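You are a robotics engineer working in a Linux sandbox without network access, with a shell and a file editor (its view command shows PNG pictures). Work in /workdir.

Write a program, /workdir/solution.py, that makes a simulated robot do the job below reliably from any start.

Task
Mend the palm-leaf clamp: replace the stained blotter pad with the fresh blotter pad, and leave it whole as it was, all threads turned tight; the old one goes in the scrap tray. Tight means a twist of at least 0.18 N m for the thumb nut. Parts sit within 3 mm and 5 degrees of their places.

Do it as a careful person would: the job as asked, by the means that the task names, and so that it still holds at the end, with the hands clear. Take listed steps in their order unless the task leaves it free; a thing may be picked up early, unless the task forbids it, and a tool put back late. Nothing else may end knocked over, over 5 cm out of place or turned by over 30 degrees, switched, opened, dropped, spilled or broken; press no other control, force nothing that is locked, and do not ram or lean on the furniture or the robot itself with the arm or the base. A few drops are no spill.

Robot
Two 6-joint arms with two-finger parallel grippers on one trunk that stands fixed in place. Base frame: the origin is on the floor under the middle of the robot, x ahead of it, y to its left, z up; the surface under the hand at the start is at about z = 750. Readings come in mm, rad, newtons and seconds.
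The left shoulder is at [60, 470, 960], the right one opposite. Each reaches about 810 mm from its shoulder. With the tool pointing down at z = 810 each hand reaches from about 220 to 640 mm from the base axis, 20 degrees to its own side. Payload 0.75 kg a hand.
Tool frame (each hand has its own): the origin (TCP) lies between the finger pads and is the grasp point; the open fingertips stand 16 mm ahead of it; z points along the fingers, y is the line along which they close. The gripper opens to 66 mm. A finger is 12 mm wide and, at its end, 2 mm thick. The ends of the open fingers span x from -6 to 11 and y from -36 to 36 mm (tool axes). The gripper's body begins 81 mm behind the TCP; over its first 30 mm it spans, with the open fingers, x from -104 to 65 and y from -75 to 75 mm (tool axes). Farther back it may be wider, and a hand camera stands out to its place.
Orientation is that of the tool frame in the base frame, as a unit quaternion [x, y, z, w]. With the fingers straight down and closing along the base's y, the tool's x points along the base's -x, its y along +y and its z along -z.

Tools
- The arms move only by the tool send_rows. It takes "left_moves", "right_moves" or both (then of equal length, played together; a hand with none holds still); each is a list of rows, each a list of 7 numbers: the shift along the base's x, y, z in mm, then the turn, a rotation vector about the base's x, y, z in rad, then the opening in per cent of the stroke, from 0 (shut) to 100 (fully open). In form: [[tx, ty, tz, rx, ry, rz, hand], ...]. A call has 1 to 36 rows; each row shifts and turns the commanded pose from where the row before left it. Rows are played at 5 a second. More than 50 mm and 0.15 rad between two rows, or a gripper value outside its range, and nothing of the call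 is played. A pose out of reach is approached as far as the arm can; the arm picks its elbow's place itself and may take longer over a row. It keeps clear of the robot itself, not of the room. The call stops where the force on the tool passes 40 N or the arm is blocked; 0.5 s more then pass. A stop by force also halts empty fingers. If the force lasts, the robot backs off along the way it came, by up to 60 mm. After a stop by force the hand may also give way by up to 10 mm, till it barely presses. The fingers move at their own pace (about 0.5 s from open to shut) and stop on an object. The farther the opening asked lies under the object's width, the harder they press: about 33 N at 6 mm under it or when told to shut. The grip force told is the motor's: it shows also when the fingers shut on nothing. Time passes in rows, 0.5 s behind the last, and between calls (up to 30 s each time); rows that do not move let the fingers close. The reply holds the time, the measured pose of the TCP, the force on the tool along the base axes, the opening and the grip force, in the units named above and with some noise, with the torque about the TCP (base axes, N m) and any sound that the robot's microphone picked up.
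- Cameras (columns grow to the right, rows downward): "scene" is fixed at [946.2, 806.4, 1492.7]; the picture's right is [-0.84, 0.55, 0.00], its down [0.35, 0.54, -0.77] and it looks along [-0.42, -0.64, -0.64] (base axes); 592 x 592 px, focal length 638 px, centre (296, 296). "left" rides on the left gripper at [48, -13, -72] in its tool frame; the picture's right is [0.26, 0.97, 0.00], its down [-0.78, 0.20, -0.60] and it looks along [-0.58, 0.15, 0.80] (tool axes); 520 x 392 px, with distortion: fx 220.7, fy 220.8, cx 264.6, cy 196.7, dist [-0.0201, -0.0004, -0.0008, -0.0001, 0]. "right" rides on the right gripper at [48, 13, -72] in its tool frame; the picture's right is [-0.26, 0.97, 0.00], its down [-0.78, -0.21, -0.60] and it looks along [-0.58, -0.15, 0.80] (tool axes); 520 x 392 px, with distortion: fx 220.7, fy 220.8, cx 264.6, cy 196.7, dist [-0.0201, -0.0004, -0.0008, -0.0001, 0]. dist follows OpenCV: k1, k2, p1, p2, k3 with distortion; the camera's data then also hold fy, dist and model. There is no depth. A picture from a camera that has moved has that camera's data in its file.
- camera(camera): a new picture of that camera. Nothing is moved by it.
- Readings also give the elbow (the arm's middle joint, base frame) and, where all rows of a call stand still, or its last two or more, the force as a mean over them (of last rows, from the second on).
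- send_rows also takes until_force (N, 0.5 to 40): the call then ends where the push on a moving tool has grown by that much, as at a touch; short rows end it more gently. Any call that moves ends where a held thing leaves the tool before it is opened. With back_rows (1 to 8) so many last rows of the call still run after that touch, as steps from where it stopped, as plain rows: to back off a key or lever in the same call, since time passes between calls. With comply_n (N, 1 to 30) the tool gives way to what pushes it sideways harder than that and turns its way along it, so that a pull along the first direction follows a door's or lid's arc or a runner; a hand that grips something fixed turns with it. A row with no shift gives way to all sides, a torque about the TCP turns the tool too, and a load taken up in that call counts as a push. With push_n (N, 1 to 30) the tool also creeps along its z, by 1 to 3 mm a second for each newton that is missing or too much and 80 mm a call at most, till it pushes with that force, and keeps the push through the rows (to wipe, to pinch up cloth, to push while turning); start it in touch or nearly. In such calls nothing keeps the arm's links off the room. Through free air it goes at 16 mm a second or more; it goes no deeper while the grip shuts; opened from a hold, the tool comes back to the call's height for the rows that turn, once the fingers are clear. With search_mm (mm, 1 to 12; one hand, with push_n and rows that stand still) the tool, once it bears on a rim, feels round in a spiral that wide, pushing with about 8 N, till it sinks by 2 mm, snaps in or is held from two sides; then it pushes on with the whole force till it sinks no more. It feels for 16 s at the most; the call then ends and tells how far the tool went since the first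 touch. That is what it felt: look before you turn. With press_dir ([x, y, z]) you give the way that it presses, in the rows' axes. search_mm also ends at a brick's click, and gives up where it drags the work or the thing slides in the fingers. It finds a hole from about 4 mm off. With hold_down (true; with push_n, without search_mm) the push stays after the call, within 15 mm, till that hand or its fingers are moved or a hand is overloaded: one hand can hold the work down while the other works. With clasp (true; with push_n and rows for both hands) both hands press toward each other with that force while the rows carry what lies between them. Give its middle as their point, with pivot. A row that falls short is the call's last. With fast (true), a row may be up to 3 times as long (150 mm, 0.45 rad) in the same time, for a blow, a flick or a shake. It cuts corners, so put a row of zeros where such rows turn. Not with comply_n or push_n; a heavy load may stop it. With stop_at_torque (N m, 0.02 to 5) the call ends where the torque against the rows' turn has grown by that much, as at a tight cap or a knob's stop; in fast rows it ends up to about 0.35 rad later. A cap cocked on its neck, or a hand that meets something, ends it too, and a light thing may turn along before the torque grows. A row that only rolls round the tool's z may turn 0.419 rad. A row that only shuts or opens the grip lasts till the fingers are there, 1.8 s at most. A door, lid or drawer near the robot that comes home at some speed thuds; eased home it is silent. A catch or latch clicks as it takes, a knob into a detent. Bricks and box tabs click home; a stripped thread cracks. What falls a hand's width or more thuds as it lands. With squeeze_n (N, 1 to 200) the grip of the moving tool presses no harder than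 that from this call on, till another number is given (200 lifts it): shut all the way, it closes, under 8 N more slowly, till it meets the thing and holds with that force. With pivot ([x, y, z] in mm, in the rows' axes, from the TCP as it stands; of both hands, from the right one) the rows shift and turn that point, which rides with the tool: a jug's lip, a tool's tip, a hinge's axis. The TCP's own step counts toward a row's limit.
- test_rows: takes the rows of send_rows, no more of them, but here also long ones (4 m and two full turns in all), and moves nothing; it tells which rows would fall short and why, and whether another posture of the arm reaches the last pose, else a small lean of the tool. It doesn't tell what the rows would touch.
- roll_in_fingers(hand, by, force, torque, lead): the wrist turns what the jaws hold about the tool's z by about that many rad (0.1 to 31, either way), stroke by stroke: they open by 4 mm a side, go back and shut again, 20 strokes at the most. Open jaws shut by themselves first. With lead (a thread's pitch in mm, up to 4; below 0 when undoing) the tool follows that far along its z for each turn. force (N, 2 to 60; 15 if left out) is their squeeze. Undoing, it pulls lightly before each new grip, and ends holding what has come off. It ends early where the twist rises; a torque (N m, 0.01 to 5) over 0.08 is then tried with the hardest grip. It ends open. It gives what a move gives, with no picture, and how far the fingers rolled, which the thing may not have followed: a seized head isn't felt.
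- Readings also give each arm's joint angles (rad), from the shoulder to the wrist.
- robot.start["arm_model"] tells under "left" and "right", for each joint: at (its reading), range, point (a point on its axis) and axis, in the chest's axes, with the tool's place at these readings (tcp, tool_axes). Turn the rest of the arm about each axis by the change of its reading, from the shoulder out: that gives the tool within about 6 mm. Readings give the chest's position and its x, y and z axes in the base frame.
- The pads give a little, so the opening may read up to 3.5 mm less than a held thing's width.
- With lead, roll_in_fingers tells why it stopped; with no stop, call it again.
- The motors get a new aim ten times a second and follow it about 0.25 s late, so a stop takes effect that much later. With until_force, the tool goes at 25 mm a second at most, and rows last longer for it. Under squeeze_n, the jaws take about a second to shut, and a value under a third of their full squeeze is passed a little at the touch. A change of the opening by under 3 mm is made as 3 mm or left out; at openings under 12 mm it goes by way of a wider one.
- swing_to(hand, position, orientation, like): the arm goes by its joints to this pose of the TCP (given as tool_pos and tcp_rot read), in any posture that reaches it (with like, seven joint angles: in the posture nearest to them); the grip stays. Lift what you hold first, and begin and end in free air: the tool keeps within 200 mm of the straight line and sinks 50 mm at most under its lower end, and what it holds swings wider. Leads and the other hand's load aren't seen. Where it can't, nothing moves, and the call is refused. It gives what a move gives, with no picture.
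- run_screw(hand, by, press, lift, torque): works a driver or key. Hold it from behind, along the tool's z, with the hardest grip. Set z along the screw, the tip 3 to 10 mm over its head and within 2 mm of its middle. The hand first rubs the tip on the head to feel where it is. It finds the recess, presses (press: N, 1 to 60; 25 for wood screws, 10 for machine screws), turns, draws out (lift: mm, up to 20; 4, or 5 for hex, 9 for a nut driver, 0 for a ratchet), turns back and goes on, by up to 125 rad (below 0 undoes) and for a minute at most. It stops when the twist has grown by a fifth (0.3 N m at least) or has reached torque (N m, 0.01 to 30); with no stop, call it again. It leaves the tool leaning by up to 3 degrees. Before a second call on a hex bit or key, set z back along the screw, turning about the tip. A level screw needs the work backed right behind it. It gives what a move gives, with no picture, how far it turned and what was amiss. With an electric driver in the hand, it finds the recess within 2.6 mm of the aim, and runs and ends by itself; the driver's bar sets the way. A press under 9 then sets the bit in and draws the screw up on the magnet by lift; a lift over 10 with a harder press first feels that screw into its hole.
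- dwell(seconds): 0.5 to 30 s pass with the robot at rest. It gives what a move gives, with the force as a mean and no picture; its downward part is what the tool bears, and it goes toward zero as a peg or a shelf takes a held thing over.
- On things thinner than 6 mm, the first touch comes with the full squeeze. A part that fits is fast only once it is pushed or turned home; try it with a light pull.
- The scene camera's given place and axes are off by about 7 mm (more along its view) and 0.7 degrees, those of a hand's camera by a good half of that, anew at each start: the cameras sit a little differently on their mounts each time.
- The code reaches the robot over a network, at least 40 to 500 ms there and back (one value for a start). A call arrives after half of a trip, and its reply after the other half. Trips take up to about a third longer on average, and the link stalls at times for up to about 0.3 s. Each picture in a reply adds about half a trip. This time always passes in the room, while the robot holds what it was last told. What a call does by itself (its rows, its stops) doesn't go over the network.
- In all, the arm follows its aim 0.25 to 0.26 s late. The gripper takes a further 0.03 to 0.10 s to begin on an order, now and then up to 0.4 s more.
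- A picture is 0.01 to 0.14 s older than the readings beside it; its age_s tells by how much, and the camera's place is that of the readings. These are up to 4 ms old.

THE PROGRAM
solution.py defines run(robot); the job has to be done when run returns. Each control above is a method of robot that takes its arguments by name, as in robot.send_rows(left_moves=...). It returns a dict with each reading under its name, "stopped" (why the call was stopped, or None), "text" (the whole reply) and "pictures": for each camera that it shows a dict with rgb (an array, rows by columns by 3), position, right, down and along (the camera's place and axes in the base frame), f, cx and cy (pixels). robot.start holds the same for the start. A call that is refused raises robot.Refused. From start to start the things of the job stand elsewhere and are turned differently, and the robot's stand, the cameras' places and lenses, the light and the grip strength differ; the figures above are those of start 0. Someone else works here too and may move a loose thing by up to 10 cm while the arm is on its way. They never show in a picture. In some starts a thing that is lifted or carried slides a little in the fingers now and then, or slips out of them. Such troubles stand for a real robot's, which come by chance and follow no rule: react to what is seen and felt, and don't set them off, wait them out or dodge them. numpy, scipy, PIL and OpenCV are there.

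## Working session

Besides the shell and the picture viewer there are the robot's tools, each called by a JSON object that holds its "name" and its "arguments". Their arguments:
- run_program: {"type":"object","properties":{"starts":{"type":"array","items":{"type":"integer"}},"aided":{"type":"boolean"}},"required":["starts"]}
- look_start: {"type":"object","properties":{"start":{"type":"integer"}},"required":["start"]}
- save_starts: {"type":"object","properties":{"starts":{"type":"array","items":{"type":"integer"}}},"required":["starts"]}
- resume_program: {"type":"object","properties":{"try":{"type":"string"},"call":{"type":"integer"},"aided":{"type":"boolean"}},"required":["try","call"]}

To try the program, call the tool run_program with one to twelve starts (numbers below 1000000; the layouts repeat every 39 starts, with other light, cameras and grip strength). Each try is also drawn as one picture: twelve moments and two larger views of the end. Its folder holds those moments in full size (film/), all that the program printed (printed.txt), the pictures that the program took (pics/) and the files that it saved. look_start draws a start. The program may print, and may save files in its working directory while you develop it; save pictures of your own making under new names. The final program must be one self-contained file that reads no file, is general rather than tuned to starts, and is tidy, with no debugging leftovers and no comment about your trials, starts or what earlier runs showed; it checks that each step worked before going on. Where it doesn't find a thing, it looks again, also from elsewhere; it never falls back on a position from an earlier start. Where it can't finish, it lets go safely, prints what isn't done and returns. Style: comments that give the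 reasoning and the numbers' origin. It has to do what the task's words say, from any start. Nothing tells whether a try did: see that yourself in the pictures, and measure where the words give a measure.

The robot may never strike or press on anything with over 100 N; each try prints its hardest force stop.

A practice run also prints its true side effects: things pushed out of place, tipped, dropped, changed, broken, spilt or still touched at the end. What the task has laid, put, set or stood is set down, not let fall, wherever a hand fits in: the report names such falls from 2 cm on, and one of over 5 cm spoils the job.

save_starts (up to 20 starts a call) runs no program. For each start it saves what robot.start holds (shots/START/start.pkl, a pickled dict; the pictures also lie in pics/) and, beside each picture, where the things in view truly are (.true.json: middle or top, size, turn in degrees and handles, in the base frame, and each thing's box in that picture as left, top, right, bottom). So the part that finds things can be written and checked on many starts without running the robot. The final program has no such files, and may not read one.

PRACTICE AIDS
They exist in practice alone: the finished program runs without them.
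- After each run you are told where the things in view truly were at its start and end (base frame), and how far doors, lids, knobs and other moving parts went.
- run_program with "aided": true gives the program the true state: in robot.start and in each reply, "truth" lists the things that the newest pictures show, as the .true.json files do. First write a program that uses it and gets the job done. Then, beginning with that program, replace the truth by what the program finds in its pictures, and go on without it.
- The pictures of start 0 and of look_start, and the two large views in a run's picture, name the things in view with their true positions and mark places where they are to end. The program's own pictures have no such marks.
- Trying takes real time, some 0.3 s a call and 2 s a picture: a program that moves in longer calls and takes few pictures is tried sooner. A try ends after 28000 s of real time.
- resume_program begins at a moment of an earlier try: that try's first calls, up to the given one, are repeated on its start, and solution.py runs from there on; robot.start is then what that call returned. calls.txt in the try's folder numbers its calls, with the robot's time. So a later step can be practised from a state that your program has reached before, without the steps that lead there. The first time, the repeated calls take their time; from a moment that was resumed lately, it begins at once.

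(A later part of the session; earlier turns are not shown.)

```bash
cd /workdir; ls dev; wc -l dev/p*.py dev/hooks.py; cat dev/build.sh dev/res.sh
```

```text
an2.py
an3.pkl
an3.py
an4.py
an5.py
an6.py
an7.py
an8.py
arm1.py
arm2.py
base0.py
build.sh
e1.py
e2.py
e3.py
e4.py
e5.py
e6.py
e7.py
fing.py
hooks.py
kin0.py
mont.py
p1_geo.py
p2_vis.py
p3_arm.py
p4_job.py
pics.py
plot.py
pp.py
res.sh
rp.py
sol.py
t1.py
vis0.py
vis1.py
x1.py
x2.py
z1.py
  123 dev/p1_geo.py
  398 dev/p2_vis.py
  289 dev/p3_arm.py
  562 dev/p4_job.py
   13 dev/pics.py
    9 dev/plot.py
   17 dev/pp.py
  100 dev/hooks.py
 1511 total
#!/bin/bash
cd /workdir
cat dev/p1_geo.py dev/p2_vis.py dev/p3_arm.py dev/p4_job.py > dev/sol.py
if [ "$1" = final ]; then cp dev/sol.py solution.py; else cat dev/sol.py dev/hooks.py $1 > solution.py; fi
python -c "import ast;ast.parse(open('solution.py').read())"
#!/bin/bash
# res.sh RUN N [extra.py]: solution.py that goes on from checkpoint ck_N.pkl of that run
cd /workdir
python - <<P > /tmp/ck.py
import glob,zlib,base64
f=glob.glob('/workdir/runs/$1*/ck_$2.pkl')[0]
print('_CK='+repr(base64.b64encode(zlib.compress(open(f,'rb').read())).decode()))
P
[ -n "$3" ] && cat $3 >> /tmp/ck.py
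dev/build.sh /tmp/ck.py
```

```bash
cd /workdir; cat dev/p1_geo.py dev/p2_vis.py
```

```text
"""Mend the palm-leaf clamp: swap its stained blotter pad for the fresh one.

The two thumb nuts come off, the plates above the stained pad go onto a pile, the
stained pad goes into the scrap tray, and the clamp is built up again round the
fresh pad.  What only the other arm can reach is passed on by way of the table.

Two things make this hard.  The hand is not where the motors say, so every grip
and every fit is aimed with the hand's own camera, by fitting the known shape of
the thing to the edges in the picture.  And the joints are soft and sticky, so the
commands are led by a model of sag and friction that is learnt as the arm moves.

Lengths are in mm and angles in rad; poses are 4 x 4 matrices in the base frame.
"""
import cv2
import numpy as np
from scipy.spatial.transform import Rotation

TABLE = 750.0

# The clamp: a bed with two posts, on which plates with two holes are stacked.
LENGTH = 250.0              # of every plate
BED = (290.0, 70.0, 15.0)
POST_AT = 65.0              # posts and holes lie this far either side of the middle
POST_TOP = 93.0             # over the table
POST_RADIUS, POST_FLAT = 3.0, 2.2     # radii of a post and of its top within the chamfer
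HOLE_RADIUS = 4.2
NUT_RADIUS, NUT_HEIGHT, BORE_RADIUS = 13.8, 16.0, 2.8
PITCH = 1.0                 # of the thread
THREAD_TURNS = 5.5          # from tight to free
TRAY = (290.0, 100.0, 22.0)
TRAY_FLOOR = 4.0

# The hand and the arm.
STROKE = 66.0               # the gripper's full opening
TIP = 16.6                  # the fingertips stand this far ahead of the TCP
WRIST = 199.7               # from the wrist's centre to the TCP
FULL_REACH = 596.0          # shoulder to wrist; at 606 the elbow is straight
EASY_REACH = 578.0          # beyond this the nearly straight arm is hard to steer
UP = np.array([0.0, 0.0, 1.0])


class Mishap(Exception):
    """A step went wrong in a way that is worth another go."""


class Failure(Exception):
    """The job can't be finished."""


# ---------------------------------------------------------------- geometry

def rot(vector):
    return cv2.Rodrigues(np.array(vector, float))[0]


def rotvec(R):
    return Rotation.from_matrix(R).as_rotvec()


def pose(R=np.eye(3), p=(0, 0, 0)):
    T = np.eye(4)
    T[:3, :3], T[:3, 3] = R, p
    return T


def inverse(T):
    return pose(T[:3, :3].T, -T[:3, :3].T @ T[:3, 3])


def apply(T, points):
    return np.asarray(points, float) @ T[:3, :3].T + T[:3, 3]


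def twist(x):
    return pose(rot(x[3:]), x[:3])


def untwist(T):
    return np.r_[T[:3, 3], rotvec(T[:3, :3])]


def flat(x, y, z, yaw):
    return pose(rot(yaw * UP), (x, y, z))


def yaw_of(T):
    return np.arctan2(T[1, 0], T[0, 0])


def raised(T, height):
    return pose(p=height * UP) @ T


def turned(T, point, angle):
    """The pose turned about the vertical through the point."""
    R = rot(angle * UP)
    return pose(R, point - R @ point) @ T


def upright(T):
    return T[2, 2] < -0.9999


def between(A, B, share):
    turn = rotvec(B[:3, :3] @ A[:3, :3].T)
    return pose(rot(share * turn) @ A[:3, :3], A[:3, 3] + share * (B[:3, 3] - A[:3, 3]))


def apart(A, B):
    """Distance and angle between two poses."""
    return np.linalg.norm(A[:3, 3] - B[:3, 3]), np.linalg.norm(rotvec(A[:3, :3].T @ B[:3, :3]))


def hand_pose(point, heading, lean=0.0, ahead=0.0):
    """The hand pointing down, its camera looking toward heading and its fingers leaning that
    way.  They close level, across the heading; point lies on their axis, ahead of the TCP."""
    R = rot(heading * UP) @ np.diag([-1.0, 1.0, -1.0]) @ rot([0, -lean, 0])
    return pose(R, point - ahead * R[:, 2])


def ramp(x, zero, one):
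    return np.clip((x - zero) / (one - zero), 0, 1)


# ---------------------------------------------------------------- shapes

class Shape:
    """Points along a thing's edges with their directions, and the boxes that can hide them.
    The origin is the middle of the underside, and x runs along the thing."""

    def __init__(self):
        self.lines, self.boxes = [], []

    def line(self, a, b, weight=1.0, spacing=4.0):
        a, b = np.array(a, float), np.array(b, float)
        length = np.linalg.norm(b - a)
        along = (b - a) / length
        steps = np.linspace(3, length - 3, max(2, int(length / spacing)))[:, None]    # corners are blurred
        self.lines.append((a + steps * along, np.tile(along, (len(steps), 1)), weight))

    def circle(self, centre, radius, count, weight=1.0, start=0.0, span=2 * np.pi):
        angle = start + (np.arange(count) + 0.5) * span / count
        cos, sin, zero = np.cos(angle), np.sin(angle), np.zeros(count)
        self.lines.append((centre + radius * np.c_[cos, sin, zero], np.c_[-sin, cos, zero], weight))

    def rectangle(self, length, width, z, weight=1.0):
        corners = np.array([(-1, -1), (1, -1), (1, 1), (-1, 1), (-1, -1)]) * (length / 2, width / 2)
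        for k in range(4):
            self.line((*corners[k], z), (*corners[k + 1], z), weight, 2.5 if k % 2 else 5.0)

    def box(self, length, width, low, high, x=0.0):
        self.boxes.append((np.array([x - length / 2, -width / 2, low]), np.array([x + length / 2, width / 2, high])))

    def seen_from(self, eye):
        """Points, directions, weights and line numbers of what the boxes don't hide."""
        points, along = (np.vstack([line[k] for line in self.lines]) for k in (0, 1))
        number = np.concatenate([[k] * len(line[0]) for k, line in enumerate(self.lines)])
        weight = np.array([line[2] for line in self.lines])[number]
        ray = eye - points
        ray[np.abs(ray) < 1e-9] = 1e-9
        seen = np.ones(len(points), bool)
        for low, high in self.boxes:
            a, b = (low + 0.05 - points) / ray, (high - 0.05 - points) / ray
            enter, leave = np.minimum(a, b).max(1), np.maximum(a, b).min(1)
            seen &= (leave <= np.maximum(enter, 0)) | (enter >= 1)
        return points[seen], along[seen], weight[seen], number[seen]


class Thing:
    """A box-shaped thing that is told from the others by its colour."""

    def __init__(self, name, colour, length, width, height):
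        self.name, self.colour = name, colour
        self.length, self.width, self.height = length, width, height
        self.pose = None        # where it was last seen
        self.rest = TABLE       # the height of what it lies on

    def face(self):
        """Colour, length, width, foot and top of the part that it is found by."""
        return self.colour, self.length, self.width, 0.0, self.height

    def outline(self, eye):
        """The border of that part's colour, anticlockwise: a side that faces the eye ends at its foot."""
        _, length, width, foot, top = self.face()
        shape = Shape()
        corners = np.array([(-1, -1), (1, -1), (1, 1), (-1, 1), (-1, -1)]) * (length / 2, width / 2)
        for a, b in zip(corners, corners[1:]):
            middle = (a + b) / 2
            z = foot if (eye[:2] - middle) @ middle > 0 else top
            shape.line((*a, z), (*b, z), spacing=3.0 if a[0] == b[0] else 6.0)
        return shape

    def shape(self, eye):
        shape = Shape()
        shape.rectangle(self.length, self.width, self.height)
        shape.rectangle(self.length, self.width, 0.0, 0.3)     # the foot is soft with shadow
        shape.box(self.length, self.width, 0.0, self.height)
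        return shape

    def corners(self):
        return np.array([(x * self.length / 2, y * self.width / 2, z * self.height)
                         for x in (-1, 1) for y in (-1, 1) for z in (0, 1)])


class Plate(Thing):
    def __init__(self, name, colour, width, height):
        super().__init__(name, colour, LENGTH, width, height)

    def shape(self, eye):
        shape = super().shape(eye)
        for x in (-POST_AT, POST_AT):
            shape.circle((x, 0, self.height), HOLE_RADIUS, 12)
        return shape


class Nut(Thing):
    def __init__(self, name, post):
        super().__init__(name, "yellow", 2 * NUT_RADIUS, 2 * NUT_RADIUS, NUT_HEIGHT)
        self.post = post        # where its post stands along the clamp
        self.turns = 0.0        # how far it is undone

    def outline(self, eye):
        shape = Shape()
        shape.circle((0, 0, NUT_HEIGHT), NUT_RADIUS, 48)        # only the top is yellow; the rim mirrors
        return shape

    def shape(self, eye):
        shape = self.outline(eye)
        shape.circle((0, 0, NUT_HEIGHT), BORE_RADIUS, 12)
        return shape


class Clamp(Thing):
    def __init__(self, plates, nuts):
        super().__init__("clamp", None, BED[0], BED[1], POST_TOP + NUT_HEIGHT)
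        self.plates, self.nuts = plates, nuts       # what is on it now, from the bed up

    def top(self):
        return BED[2] + sum(plate.height for plate in self.plates)

    def face(self):
        plate = self.plates[-1]
        return plate.colour, LENGTH, plate.width, self.top() - plate.height, self.top()

    def shape(self, eye):
        # The plates have play on the posts; the top one's edges are the surest to be seen.
        shape = Shape()
        shape.rectangle(BED[0], BED[1], BED[2], 0.4)
        shape.rectangle(BED[0], BED[1], 0.0, 0.2)
        shape.box(BED[0], BED[1], 0.0, BED[2])
        z = BED[2]
        for plate in self.plates:
            if z == BED[2] or plate.width > self.plates[0].width:
                shape.rectangle(LENGTH, plate.width, z, 0.4)
            shape.rectangle(LENGTH, plate.width, z + plate.height, 1.0 if plate is self.plates[-1] else 0.4)
            shape.box(LENGTH, plate.width, z, z + plate.height)
            z += plate.height
        for nut in self.nuts:
            shape.box(nut.length, nut.width, z, z + NUT_HEIGHT + THREAD_TURNS * PITCH, nut.post)
        for x in self.bare_posts():
            shape.circle((x, 0, z), HOLE_RADIUS, 24)
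            shape.box(1.7 * POST_RADIUS, 1.7 * POST_RADIUS, z, POST_TOP, x)
        return shape

    def bare_posts(self):
        return [x for x in (-POST_AT, POST_AT) if all(nut.post != x for nut in self.nuts)]

    def post_outline(self, x, eye):
        """Two lines across the view of the post, and the far side of its chamfer."""
        shape, across = Shape(), np.cross(UP, eye - (x, 0, 0))
        shape.circle((x, 0, POST_TOP - 0.6), POST_RADIUS, 12, start=np.arctan2(across[1], across[0]), span=np.pi)
        for side in POST_RADIUS * np.outer((-1, 1), across / np.linalg.norm(across)):
            shape.line(side + (x, 0, self.top() - 2), side + (x, 0, POST_TOP + 1), spacing=1.5)
        return shape


# ---------------------------------------------------------------- pictures

# Colours are told by the logarithms r = ln(R / G), b = ln(B / G) and v = mean ln(RGB), of
# which r and b barely change with the light.  Each limit lies between the colour's own
# values and those of the wooden table (r = 0.21, b = -0.18, v = 4.8).
COLOURS = {
    "red": lambda r, b, v: ramp(r + b, 0.1, 0.3) * ramp(r, 0.1, 0.2),
    "white": lambda r, b, v: ramp(b - r, -0.22, -0.1) * ramp(b - r, 0.35, 0.2) * ramp(v, 4.5, 4.9),
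    "blue": lambda r, b, v: ramp(b - r, 0.15, 0.35) * ramp(v, 3.4, 3.8),
    "yellow": lambda r, b, v: ramp(-b - r, 0.12, 0.28) * ramp(v, 3.6, 4.0),
    "green": lambda r, b, v: ramp(r, 0.08, -0.02) * ramp(b - r, 0.4, 0.28) * ramp(v, 5.3, 5.0) * ramp(v, 3.4, 3.8),
    "wood": lambda r, b, v: ramp(r - b, 0.14, 0.24) * ramp(np.abs(r + b), 0.25, 0.15) * ramp(v, 3.7, 4.0),
}

# One finger in the tool frame, with y counted from its inner face: the three edges that the
# hand's camera sees (tip, back and outer) and the corners of all that it hides.
FINGER_EDGES = [((7.0, 0, TIP), (0.4, 0, TIP), 8),
                ((-1.9, 0.33, 13.3), (-22.6, 5.94, -43.3), 20),
                ((9.46, 3.43, 13.8), (16.42, 18.16, -20.7), 20)]
FINGER_HULL = np.array([(8.9, 0, TIP), (-0.7, 0, TIP), (-25, 6.6, -50), (-40, 10, -70), (-40, 60, -70),
                        (25, 60, -40), (22, 22, -22), (18.3, 22.1, -25), (8.9, 2.2, TIP)])


class View:
    """One picture of a hand's camera.  Points are given in the camera's frame."""

    def __init__(self, picture, joints, gap):
        self.joints, self.gap = joints, gap
        self.rgb = picture["rgb"].astype("f4")
        self.focus = np.array([picture["f"], picture.get("fy", picture["f"])])
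        self.centre = np.array([picture["cx"], picture["cy"]])
        self.lens = picture.get("dist", np.zeros(5))
        log = np.log(cv2.GaussianBlur(self.rgb, (0, 0), 0.8) + 10)
        self.logs = log[..., 0] - log[..., 1], log[..., 2] - log[..., 1], log.mean(2)
        self.clear = np.pad(np.ones(np.subtract(log.shape[:2], 6), "u1"), 3)

    def colour(self, name):
        return COLOURS[name](*self.logs).astype("f4")

    def project(self, points):
        x, y = np.moveaxis(points[..., :2] / np.maximum(points[..., 2:], 1e-3), -1, 0)
        k1, k2, p1, p2, _ = self.lens
        r2 = np.minimum(x * x + y * y, 4)       # the lens model folds back far outside the picture
        gain = 1 + k1 * r2 + k2 * r2 * r2
        bent = np.stack([x * gain + 2 * p1 * x * y + p2 * (r2 + 2 * x * x),
                         y * gain + 2 * p2 * x * y + p1 * (r2 + 2 * y * y)], -1)
        return np.clip(bent * self.focus + self.centre, -3000, 3000)

    def cover(self, points):
        """Leave out the part of the picture that these points span."""
        hull = cv2.convexHull(self.project(points[points[:, 2] > 2]).round().astype("i4"))
        cv2.fillConvexPoly(self.clear, hull, 0)
        cv2.polylines(self.clear, [hull], True, 0, 7)

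    def sample(self, image, pixels, how=cv2.INTER_LINEAR):
        grid = pixels.reshape(len(pixels), -1, 2).astype("f4")
        values = cv2.remap(image, grid, None, how, borderMode=cv2.BORDER_REPLICATE)
        return values.reshape(pixels.shape[:-1] + image.shape[2:])

    def shows(self, points):
        return (points[..., 2] > 15) & (self.sample(self.clear, self.project(points), cv2.INTER_NEAREST) > 0)

    def from_above(self, colour, camera, xs, ys, z):
        """A map of the level plane at z: +1 where it has the colour, -1 where not, 0 where unseen."""
        x, y = np.meshgrid(xs, ys)
        points = apply(inverse(camera), np.dstack([x, y, np.full_like(x, z)]))
        return (2 * self.sample(self.colour(colour), self.project(points)) - 1) * self.shows(points)

    def edges(self, image, pixels, normals, reach, falling):
        """Offset along each normal, to a fraction of a pixel, and strength of the best edge near by."""
        steps = np.arange(-reach - 1.5, reach + 1.51, 0.5)
        sideways = np.array([-1, 0, 1.0])[:, None] * (normals[:, ::-1] * (-1, 1))[:, None, None]
        grid = pixels[:, None, None] + steps[:, None, None] * normals[:, None, None] + sideways
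        profile = self.sample(image, grid, cv2.INTER_CUBIC).mean(2)
        slope = (profile[:, :-4] - profile[:, 4:]) / 2
        slope = np.maximum(slope, 0) if falling else np.linalg.norm(slope, axis=2)
        before, here, after, steps = slope[:, :-2], slope[:, 1:-1], slope[:, 2:], steps[3:-3]
        peaks = here * ((here >= before) & (here >= after))
        best = np.argmax(peaks * (1 - 0.5 * (steps / reach) ** 2), 1)
        rows = np.arange(len(best))
        a, b, c = before[rows, best], here[rows, best], after[rows, best]
        return steps[best] + 0.25 * np.clip((a - c) / np.minimum(a - 2 * b + c, -1e-6), -1, 1), peaks[rows, best]


def fit(view, shape_from, place, x, prior, image, reaches, falling=False):
    """Move the numbers x until the shape, put into the camera's frame by place(x), lies on the
    picture's edges.  prior is the inverse covariance of x about zero.  With falling, only edges
    count where the image drops toward the outside.  Gives x, its inverse covariance, and the
    number and the share of the shape's points that met an edge."""
    information, met, share = prior, 0, 0.0
    for reach in reaches:
        T = place(x)
        eye = inverse(T)[:3, 3]
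        points, along, weight, number = shape_from(eye).seen_from(eye)
        seen = view.shows(apply(T, points))
        if seen.sum() < 12:
            return x, prior, 0, 0.0
        points, along, weight, number = points[seen], along[seen], weight[seen], number[seen]
        pixels = view.project(apply(T, points))
        tangents = view.project(apply(T, points + 0.1 * along)) - pixels
        normals = tangents[:, ::-1] * (-1, 1) / (np.linalg.norm(tangents, axis=1)[:, None] + 1e-12)
        # Two lines under 3 pixels apart blur into each other.
        pairs = np.abs(pixels[:, None] - pixels).sum(2) + 1e3 * (number[:, None] == number)
        weight = weight * np.where(pairs.min(1) < 3, 0.1, 1.0)
        offset, strength = view.edges(image, pixels, normals, reach, falling)
        sharp = np.clip(strength / (0.2 if falling else 12.0), 0, 1) ** 2
        found = pixels + offset[:, None] * normals

        def misses(x):
            return ((view.project(apply(place(x), points)) - found) * normals).sum(1)

        miss = misses(x)
        J = np.array([(misses(x + 1e-5 * unit) - miss) / 1e-5 for unit in np.eye(len(x))]).T
        for scale in (0.6, 0.4, 0.3, 0.25):     # stray edges are weighed down step by step
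            w = weight * sharp / (1 + (miss / (scale * reach)) ** 2) ** 2
            information = J.T @ (J * w[:, None]) + prior
            step = -np.linalg.solve(information, J.T @ (w * miss) + prior @ x)
            x, miss = x + step, miss + J @ step
        good = (np.abs(miss) < (2.0 if falling else 1.0)) & (sharp > 0.1)
        met, share = good.sum(), weight[good].sum() / weight.sum()
    return x, information, met, share


def match(view, thing, place, x, prior, expected=None):
    """Fit first to the border of the thing's colour, which can't be mistaken from far off, then
    to all its edges, which are exact but lie close together.  The last six numbers of x are the
    thing's own.  A long thing's far end hardly tells where it lies lengthwise, and the near hole
    draws the fit in from 2 mm only, so several starts are tried, also from the expected x."""
    colour = cv2.GaussianBlur(view.colour(thing.face()[0]), (0, 0), 0.7)
    x, _, _, border = fit(view, thing.outline, place, x, prior / 4, colour, (24, 12, 6, 4), True)
    fits = []
    for shift in [0] if isinstance(thing, Nut) else [0, -3, 3, -6, 6]:
        for start in [x] if expected is None else [x, expected]:
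            fits.append(fit(view, thing.shape, place, start + shift * np.eye(len(x))[-6], prior, view.rgb, (4, 3, 2, 2)))
        if max(share for *_, share in fits) > 0.95:
            break
    x, information, met, share = max(fits, key=lambda f: f[2] - f[0] @ prior @ f[0] / 2)
    return x, information, met, min(share, border + 0.35)


def contrast(view, image, T, shape, offsets):
    """For each offset, the contrast along the shape's lines; as a root, so that a faint edge
    all along outweighs a glint."""
    points, along, _, _ = shape.seen_from(inverse(T)[:3, 3])
    if view.shows(apply(T, points)).mean() < 0.7:
        return -np.linalg.norm(offsets, axis=1)
    tangents = view.project(apply(T, points + 0.1 * along)) - view.project(apply(T, points))
    normals = tangents[:, ::-1] * (-1, 1) / np.linalg.norm(tangents, axis=1)[:, None]
    pixels = view.project(apply(T, points + offsets[:, None]))
    step = np.atleast_3d(view.sample(image, pixels + normals) - view.sample(image, pixels - normals))
    return np.sqrt(np.linalg.norm(step, axis=2)).mean(1)


def on_posts(view, camera, clamp):
    """The clamp's pose, moved so that its posts lie where the picture shows them: the plates,
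    which give most of its edges, have 1.3 mm of play.  The far post only tells the turn."""
    T = inverse(camera) @ clamp.pose
    eye = inverse(T)[:3, 3]
    x, *others = sorted(clamp.bare_posts(), key=lambda x: abs(x - eye[0]))
    steps = np.linspace(-3, 3, 61)
    grid = np.array([(dx, dy, 0) for dx in steps for dy in steps])
    if np.hypot(eye[0] - x, eye[1]) < 0.3 * (eye[2] - POST_TOP):
        # End on, it shows the two rims of its chamfer; an even grey within tells them from the hole's rim.
        rims = Shape()
        rims.circle((x, 0, POST_TOP), POST_FLAT, 20)
        rims.circle((x, 0, POST_TOP - 1), POST_RADIUS + 0.2, 20)
        within = grid[np.linalg.norm(grid, axis=1) < 0.7 * POST_FLAT][::17] + (x, 0, POST_TOP)
        uneven = view.sample(view.rgb, view.project(apply(T, within + grid[:, None]))).std(1)
        score = contrast(view, view.rgb, T, rims, grid) - np.sqrt(np.linalg.norm(uneven, axis=1))
    else:       # aslant it glints, and only its want of colour gives a clean outline
        score = contrast(view, np.minimum(view.logs[0], 0.6), T, clamp.post_outline(x, eye), grid)
    near, turn = grid[score.argmax()], 0.0
    if others and POST_TOP - clamp.top() > 10:
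        line = np.outer(steps, (0, 1, 0)) + (near[0], 0, 0)
        far = line[contrast(view, view.rgb, T, clamp.post_outline(others[0], eye), line).argmax()]
        turn = (far[1] - near[1]) / (others[0] - x)
    return clamp.pose @ flat(x + near[0], near[1], 0, turn) @ pose(p=(-x, 0, 0))


def candidates(view, camera, thing, around, radius, yaws):
    """The three likeliest poses within the radius where a patch of the thing's colour and size lies flat."""
    colour, length, width, _, top = thing.face()
    cell = 1.0 if length < 50 else 2.0
    half = int((length / 2 + 14) / cell)
    steps = cell * np.arange(-half - int(radius / cell), half + int(radius / cell) + 1)
    seen = view.from_above(colour, camera, around[0] + steps, around[1] + steps, thing.rest + top).astype("f4")
    x, y = np.meshgrid(*[cell * np.arange(-half, half + 1)] * 2)
    inner = steps[half:-half]
    scores = []
    for yaw in yaws:
        along, across = x * np.cos(yaw) + y * np.sin(yaw), y * np.cos(yaw) - x * np.sin(yaw)
        beyond = np.maximum(np.abs(along) - length / 2, np.abs(across) - width / 2)
        if isinstance(thing, Nut):
            beyond = np.hypot(x, y) - NUT_RADIUS
        inside, border = beyond < 0, (beyond > 2) & (beyond < 10)
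        # A perfect patch scores 1.6; a wide sheet of the same colour only 0.4.
        pattern = (inside / inside.sum() - 0.6 * border / border.sum()).astype("f4")
        scores.append(cv2.matchTemplate(seen, pattern, cv2.TM_CCORR))
    score = np.max(scores, 0) - 0.05 * np.hypot(*np.meshgrid(inner, inner)) / radius
    poses = []
    for _ in range(3):
        row, column = np.unravel_index(score.argmax(), score.shape)
        if score[row, column] < 0.3:
            break
        yaw = yaws[np.argmax([layer[row, column] for layer in scores])]
        poses.append(flat(around[0] + inner[column], around[1] + inner[row], thing.rest, yaw))
        score[np.hypot(*np.meshgrid(inner - inner[column], inner - inner[row])) < 0.3 * length + 15] = 0
    return poses


def find_mount(views, nominal):
    """The camera's true pose in the tool frame, from where the black fingers stand in its pictures."""
    def mount(x):
        return pose(p=x[:3]) @ nominal @ pose(rot(x[3:]))

    prior = np.diag(1 / np.repeat([3.5, 0.004], 3) ** 2)      # how far the mounts are said to be off
    x = np.zeros(6)
    for reach in (24, 18, 12, 6, 3, 2.5):
        sightings, T = [], inverse(mount(x))
        for view in views:
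            grey = view.rgb.mean(2)
            # From far off the logarithm favours the step out of black over brighter edges behind.
            image, least = (np.log(grey + 40), 0.05) if reach > 3 else (grey, 5.0)
            for side in (-1, 1):
                inside = view.project(apply(T, (2, side * (view.gap / 2 + 5), -10)))
                for a, b, count in FINGER_EDGES:
                    points = (np.linspace(a, b, count) + (0, view.gap / 2, 0)) * (1, side, 1)
                    pixels = view.project(apply(T, points))
                    normals = np.gradient(pixels, axis=0)[:, ::-1] * (-1, 1)
                    normals *= (np.sign(((inside - pixels) * normals).sum(1)) / np.linalg.norm(normals, axis=1))[:, None]
                    offset, strength = view.edges(image, pixels, normals, reach, True)
                    keep = strength > least
                    sightings.append((points[keep], (pixels + offset[:, None] * normals)[keep], normals[keep]))
        points, found, normals = (np.vstack(part) for part in zip(*sightings))

        def misses(x):
            return ((views[0].project(apply(inverse(mount(x)), points)) - found) * normals).sum(1)

        for _ in range(4):
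            miss = misses(x)
            J = np.array([(misses(x + 1e-5 * unit) - miss) / 1e-5 for unit in np.eye(6)]).T
            w = 4 / (1 + (6 * miss / reach) ** 2)
            x = x - np.linalg.solve(J.T @ (J * w[:, None]) + prior, J.T @ (w * miss) + prior @ x)
    return mount(x)
```

```bash
cd /workdir; cat dev/p3_arm.py
```

```text
# ---------------------------------------------------------------- one arm

JOINTS = [0, 1, 3, 4, 5, 6]     # the third joint in the readings never moves
# What a joint lags behind its command: by gravity, and by friction against its motion.
SAG = np.array([0.0, 0.016, 0.006, 0.002, 0.002, -0.005])
FRICTION = np.array([0.002, 0.013, 0.007, 0.0035, 0.005, 0.003])


def camera_pose(picture):
    axes = np.array([picture["right"], picture["down"], picture["along"]]).T
    return pose(Rotation.from_matrix(axes).as_matrix(), picture["position"])


class Arm:
    """Poses given to and by an arm are true ones: its readings, put right by what its camera saw."""

    def __init__(self, robot, name):
        self.robot, self.name = robot, name
        self.side = 1 if name == "left" else -1
        self.heading = -self.side * np.pi / 2       # its camera looks toward the other arm
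        self.reply = start = robot.start
        model, chest = start["arm_model"][name], np.array(start["chest position"])
        axes = np.array(model["axis"])[JOINTS]
        self.axes = axes / np.linalg.norm(axes, axis=1)[:, None]
        self.points = np.array(model["point"])[JOINTS] + chest
        self.zero = np.array(model["at"])[JOINTS]
        self.home = pose(Rotation.from_matrix(np.array(model["tool_axes"]).T).as_matrix(), model["tcp"] + chest)
        self.shoulder = self.points[1]
        self.given_mount = self.mount = inverse(self.home) @ camera_pose(start["pictures"][name])
        self.error = np.zeros(6)                    # true joint angles less the read ones
        self.doubt = np.eye(6) * 0.04 ** 2          # their covariance, with that of self.watched if any
        self.watched = None
        self.looked_from = self.home
        self.sag = SAG.copy()
        self.drag = np.zeros(6)                     # which way each joint last moved, -1 to 1
        self.goal = self.zero                       # where the last sweep should have ended
        self.command = self.home
        self.adrift = True                          # self.command is only roughly known
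        self.opening = STROKE
        self.held, self.hold = None, None           # the thing in the fingers and its pose in the tool frame

    # ---- kinematics

    def forward(self, joints, jacobian=False):
        T, axes, points = np.eye(4), [], []
        for axis, point, angle in zip(self.axes, self.points, joints - self.zero):
            axes.append(T[:3, :3] @ axis)
            points.append(apply(T, point))
            R = rot(axis * angle)
            T = T @ pose(R, point - R @ point)
        T = T @ self.home
        if jacobian:
            return T, np.vstack([np.cross(axes, T[:3, 3] - np.array(points)).T, np.array(axes).T])
        return T

    def stretch(self, T):
        return np.linalg.norm(T[:3, 3] - WRIST * T[:3, 2] - self.shoulder)

    def solve(self, T, joints, limit=FULL_REACH):
        """Joint angles near the given ones for the pose, which is drawn in if it lies too far out."""
        arm = T[:3, 3] - WRIST * T[:3, 2] - self.shoulder
        T = pose(p=arm * min(0.0, limit / np.linalg.norm(arm) - 1)) @ T
        for _ in range(40):
            now, J = self.forward(joints, True)
            step = np.linalg.solve(J, np.r_[T[:3, 3] - now[:3, 3], rotvec(T[:3, :3] @ now[:3, :3].T)])
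            size = np.abs(step).max()
            joints = joints + step * min(1.0, 0.3 / (size + 1e-12))
            if size < 1e-5:
                break
        return joints

    def reading(self):
        return pose(Rotation.from_quat(self.reply[self.name + "_tcp_rot"]).as_matrix(), self.reply[self.name + "_tool_pos"])

    def read_joints(self, T=None):
        """The joint readings are rounded to 0.6 mm at the hand, so they are refined from the pose."""
        rounded = np.array(self.reply[self.name + "_joint angles"])[JOINTS]
        return self.solve(self.reading() if T is None else T, rounded, np.inf)

    def joints(self):
        return self.read_joints() + self.error

    def tool(self):
        return self.forward(self.joints())

    def gap(self):
        return self.reply[self.name + "_finger_gap"]

    def torque(self):
        return self.reply[self.name + "_moment"][2]

    def leaning(self, point, heading, ahead, most=0.7, reach=EASY_REACH):
        """The most upright hand pose at the point that is in easy reach, or None."""
        for lean in np.arange(0, most + 1e-6, 0.002):
            T = hand_pose(point, heading, lean, ahead)
            if self.stretch(T) <= reach:
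                return T
        return None

    # ---- motion

    def send(self, poses, may_stop=False, **options):
        """Play commanded poses, one row each unless a row would be too long.  Tells whether it was stopped."""
        rows = []
        for T in poses:
            shift, turn = T[:3, 3] - self.command[:3, 3], rotvec(T[:3, :3] @ self.command[:3, :3].T)
            rolls = np.linalg.norm(shift) < 0.01 and np.linalg.norm(np.cross(turn, T[:3, 2])) < 1e-4
            count = int(max(np.linalg.norm(shift) / 48, np.linalg.norm(turn) / (0.41 if rolls else 0.145))) + 1
            rows += [[*(shift / count).tolist(), *(turn / count).tolist(), 100 * self.opening / STROKE]] * count
            self.command = T
        for first in range(0, len(rows), 36):
            self.reply = self.robot.send_rows(**{self.name + "_moves": rows[first:first + 36]}, **options)
            if self.reply["stopped"]:
                self.command, self.adrift = self.reading(), True
                if not may_stop:
                    raise Mishap(f"the {self.name} arm was stopped: {self.reply['stopped']}")
                return True
        return False

    def follow(self, path, learn=1.0, **options):
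        """Go through true joint angles.  Each command leads its joint by the sag and the friction;
        in free air (learn) what is left over at the end corrects the sag."""
        last, run, poses = self.joints(), np.zeros(6), []
        for joints in path:
            step, last = joints - last, joints
            run = np.where(step * run >= 0, run + step, step)
            self.drag = np.clip(self.drag + step / 0.002, -1, 1)
            poses.append(self.forward(joints - self.error - self.sag + FRICTION * self.drag))
        stopped = self.send(poses, **options)
        if not stopped:     # a joint that went under 0.009 rad one way may still be stuck
            self.sag += learn * np.clip(self.joints() - last, -0.015, 0.015) * (np.abs(run) > 0.009)
        return stopped

    def path(self, poses, step, joints=None):
        """Joint angles along straight lines through the poses."""
        joints = self.joints() if joints is None else joints
        path, A = [], self.forward(joints)
        for B in poses:
            distance, angle = apart(A, B)
            count = int(max(distance / step, angle / 0.125)) + 1
            for k in range(1, count + 1):
                joints = self.solve(between(A, B, k / count), joints)
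                path.append(joints)
            A = B
        return path

    def move(self, *poses, step=30.0, **options):
        return self.follow(self.path(poses, step), **options)

    def rise(self, height, step=5.0):
        self.move(raised(self.tool(), height), step=step, learn=0.0)

    def come_down(self, T, further=0.0):
        """Back off upward, come down to the pose and go further down without a halt.  Every joint
        arrives from the same side each time, so the miss repeats and can be learnt away."""
        joints = self.solve(T, self.joints())
        rate = np.linalg.solve(self.forward(joints, True)[1], [0, 0, -1.0, 0, 0, 0])
        way = np.where(np.abs(rate) > 4e-4, np.sign(rate), 1.0)
        back = way * np.maximum(12 * np.abs(rate), [0.008, 0.014, 0.014, 0.012, 0.012, 0.012])
        path = [joints - share * back for share in (1.3, 1.3, 1.3, 1.0, 0.7, 0.45, 0.2, 0.0)]
        if further:
            path += self.path([raised(T, -further)], 3.0, joints)
        self.follow(path, learn=0.0 if further else 0.7)
        return self.tool()[:3, 3] - raised(T, -further)[:3, 3]

    def aim(self, T, within):
        """Come down to the pose until the arm hits it."""
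        for _ in range(6):
            miss = self.come_down(T)
            if np.hypot(*miss[:2]) < within and abs(miss[2]) < 1.5:
                break

    def sweep(self, poses, **options):
        """Turn on the spot, from the first pose through the others.  Joints that have nothing to do in
        this are left in the middle of their friction, where they neither creep nor push the work."""
        path = [self.joints()]
        for T in poses:
            path.append(self.solve(T, path[-1]))
        self.goal, commands = path[-1], []
        for before, joints in zip(path[1:], path[2:]):
            self.drag = np.sign(joints - before) * (np.abs(joints - before) > 5e-4)
            commands.append(self.forward(joints - self.error - self.sag + FRICTION * self.drag))
        return self.send(commands, **options)

    def trim(self):
        """After a sweep with open fingers: learn from where the joints came to rest."""
        self.sag += 0.5 * np.clip(self.joints() - self.goal, -0.008, 0.008)

    def relax(self):
        """Take the lead for friction out of the command, or the joints creep on."""
        self.drag *= 0.3
        self.send([self.forward(self.read_joints() - self.sag + FRICTION * self.drag)])

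    def swing(self, T):
        """Only a swing, which needs free air, sets the commanded pose to a known one."""
        T = self.forward(self.solve(T, self.joints()) - self.error - self.sag)
        self.reply = self.robot.swing_to(hand=self.name, position=T[:3, 3].tolist(),
                                         orientation=Rotation.from_matrix(T[:3, :3]).as_quat().tolist())
        self.command, self.adrift = T, False

    def fingers(self, opening):
        self.opening = float(np.clip(opening, 0, STROKE))
        self.send([self.command])

    def grip(self, thing):
        """Shut on the thing with the full force, which comes 6 mm under its width."""
        self.fingers(thing.width - 11)
        if not self.grips(thing):
            raise Mishap(f"the fingers shut to {self.gap():.1f} mm instead of on the {thing.name}")

    def release(self, thing):
        """Open only a little while the fingers are down among other things."""
        self.relax()
        self.fingers(thing.width + 16)
        self.held = None
        self.rise(45, 10.0)
        self.fingers(STROKE)

    def grips(self, thing):
        return thing.width - 4.5 < self.gap() < thing.width + 2     # the pads give up to 3.5 mm

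    # ---- sight

    def view(self, picture=None):
        picture = picture or self.robot.camera(camera=self.name)["pictures"][self.name]
        view = View(picture, self.read_joints(camera_pose(picture) @ inverse(self.given_mount)), self.gap())
        for side in (-1, 1):
            view.cover(apply(inverse(self.mount), (FINGER_HULL + (0, view.gap / 2, 0)) * (1, side, 1)))
        return view

    def camera(self, view):
        return self.forward(view.joints + self.error) @ self.mount

    def locate(self, thing, radius=15.0, turned=0.12, still=False, view=None, around=None):
        """Look for the thing within the radius of where it was.  That it lies flat at a known
        height also tells how the hand truly stands, and if it has lain still since it was
        last seen, so does its shift in the picture: a Kalman filter on joint errors and pose."""
        view = view or self.view()
        if self.held:
            corners = self.held.corners()
            view.cover(apply(inverse(self.mount) @ self.hold, np.linspace(corners[:4], corners[4:], 30).reshape(-1, 3)))
        here = self.forward(view.joints)
        distance, angle = apart(here, self.looked_from)
        # The errors change with the posture, by about 0.001 rad over 100 mm or a quarter turn.
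        doubt = np.zeros((12, 12))
        doubt[:6, :6] = self.doubt[:6, :6]
        doubt[6:, 6:] = np.diag([20, 20, 4.0 if isinstance(thing, Nut) else 0.1, 0.001, 0.001, 0.2]) ** 2
        if still and self.watched is thing:
            doubt = self.doubt.copy()
        elif still:     # the other arm saw it, and this one takes over that arm's measure of the table
            doubt[6:, 6:] = np.diag([2, 2, 0.1, 0.001, 0.001, 0.01]) ** 2
        doubt[:6, :6] += np.eye(6) * 0.001 ** 2 * (0.2 + distance / 100 + angle / 1.5)
        yaw = np.pi / 2 if thing.pose is None else yaw_of(thing.pose)
        count = 0 if isinstance(thing, Nut) else int(turned / 0.06)
        around = thing.pose[:2, 3] if around is None else around
        guesses = candidates(view, self.camera(view), thing, around, radius, yaw + 0.06 * np.arange(-count, count + 1))
        for guess in guesses + [thing.pose] * (thing.pose is not None):     # a mostly hidden thing gives no patch
            origin = thing.pose if still else guess

            def place(x):
                return inverse(self.forward(view.joints + self.error + x[:6]) @ self.mount) @ origin @ twist(x[6:])

            x = np.r_[np.zeros(6), untwist(inverse(origin) @ guess)]
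            expected = None if thing.pose is None else np.r_[np.zeros(6), untwist(inverse(origin) @ thing.pose)]
            x, information, met, share = match(view, thing, place, x, np.linalg.inv(doubt), expected)
            if share > 0.72 and met >= 25:
                T = origin @ twist(x[6:])
                thing.pose = flat(T[0, 3], T[1, 3], T[2, 3], yaw_of(T))
                self.error = self.error + x[:6]
                self.doubt, self.watched, self.looked_from = np.linalg.inv(information), thing, here
                return True
        return False

    def check_hold(self):
        """See how the held thing sits in the fingers; it may slide in them, and pitch about the pads."""
        thing = self.held
        if not self.grips(thing):
            raise Mishap(f"the {thing.name} has left the fingers")
        spread = [6, 6, 2, 0.02, 0.02, 0.001] if isinstance(thing, Nut) else [10, 1.5, 3, 0.02, 0.08, 0.015]
        x, _, met, share = match(self.view(), thing, lambda x: inverse(self.mount) @ self.hold @ twist(x),
                                 np.zeros(6), np.diag(1 / np.array(spread) ** 2), np.zeros(6))
        if share < 0.6 or met < 20:
            raise Mishap(f"the {thing.name} isn't seen in the fingers")
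        self.hold = self.hold @ twist(x)

    def held_pose(self):
        return self.tool() @ self.hold
```

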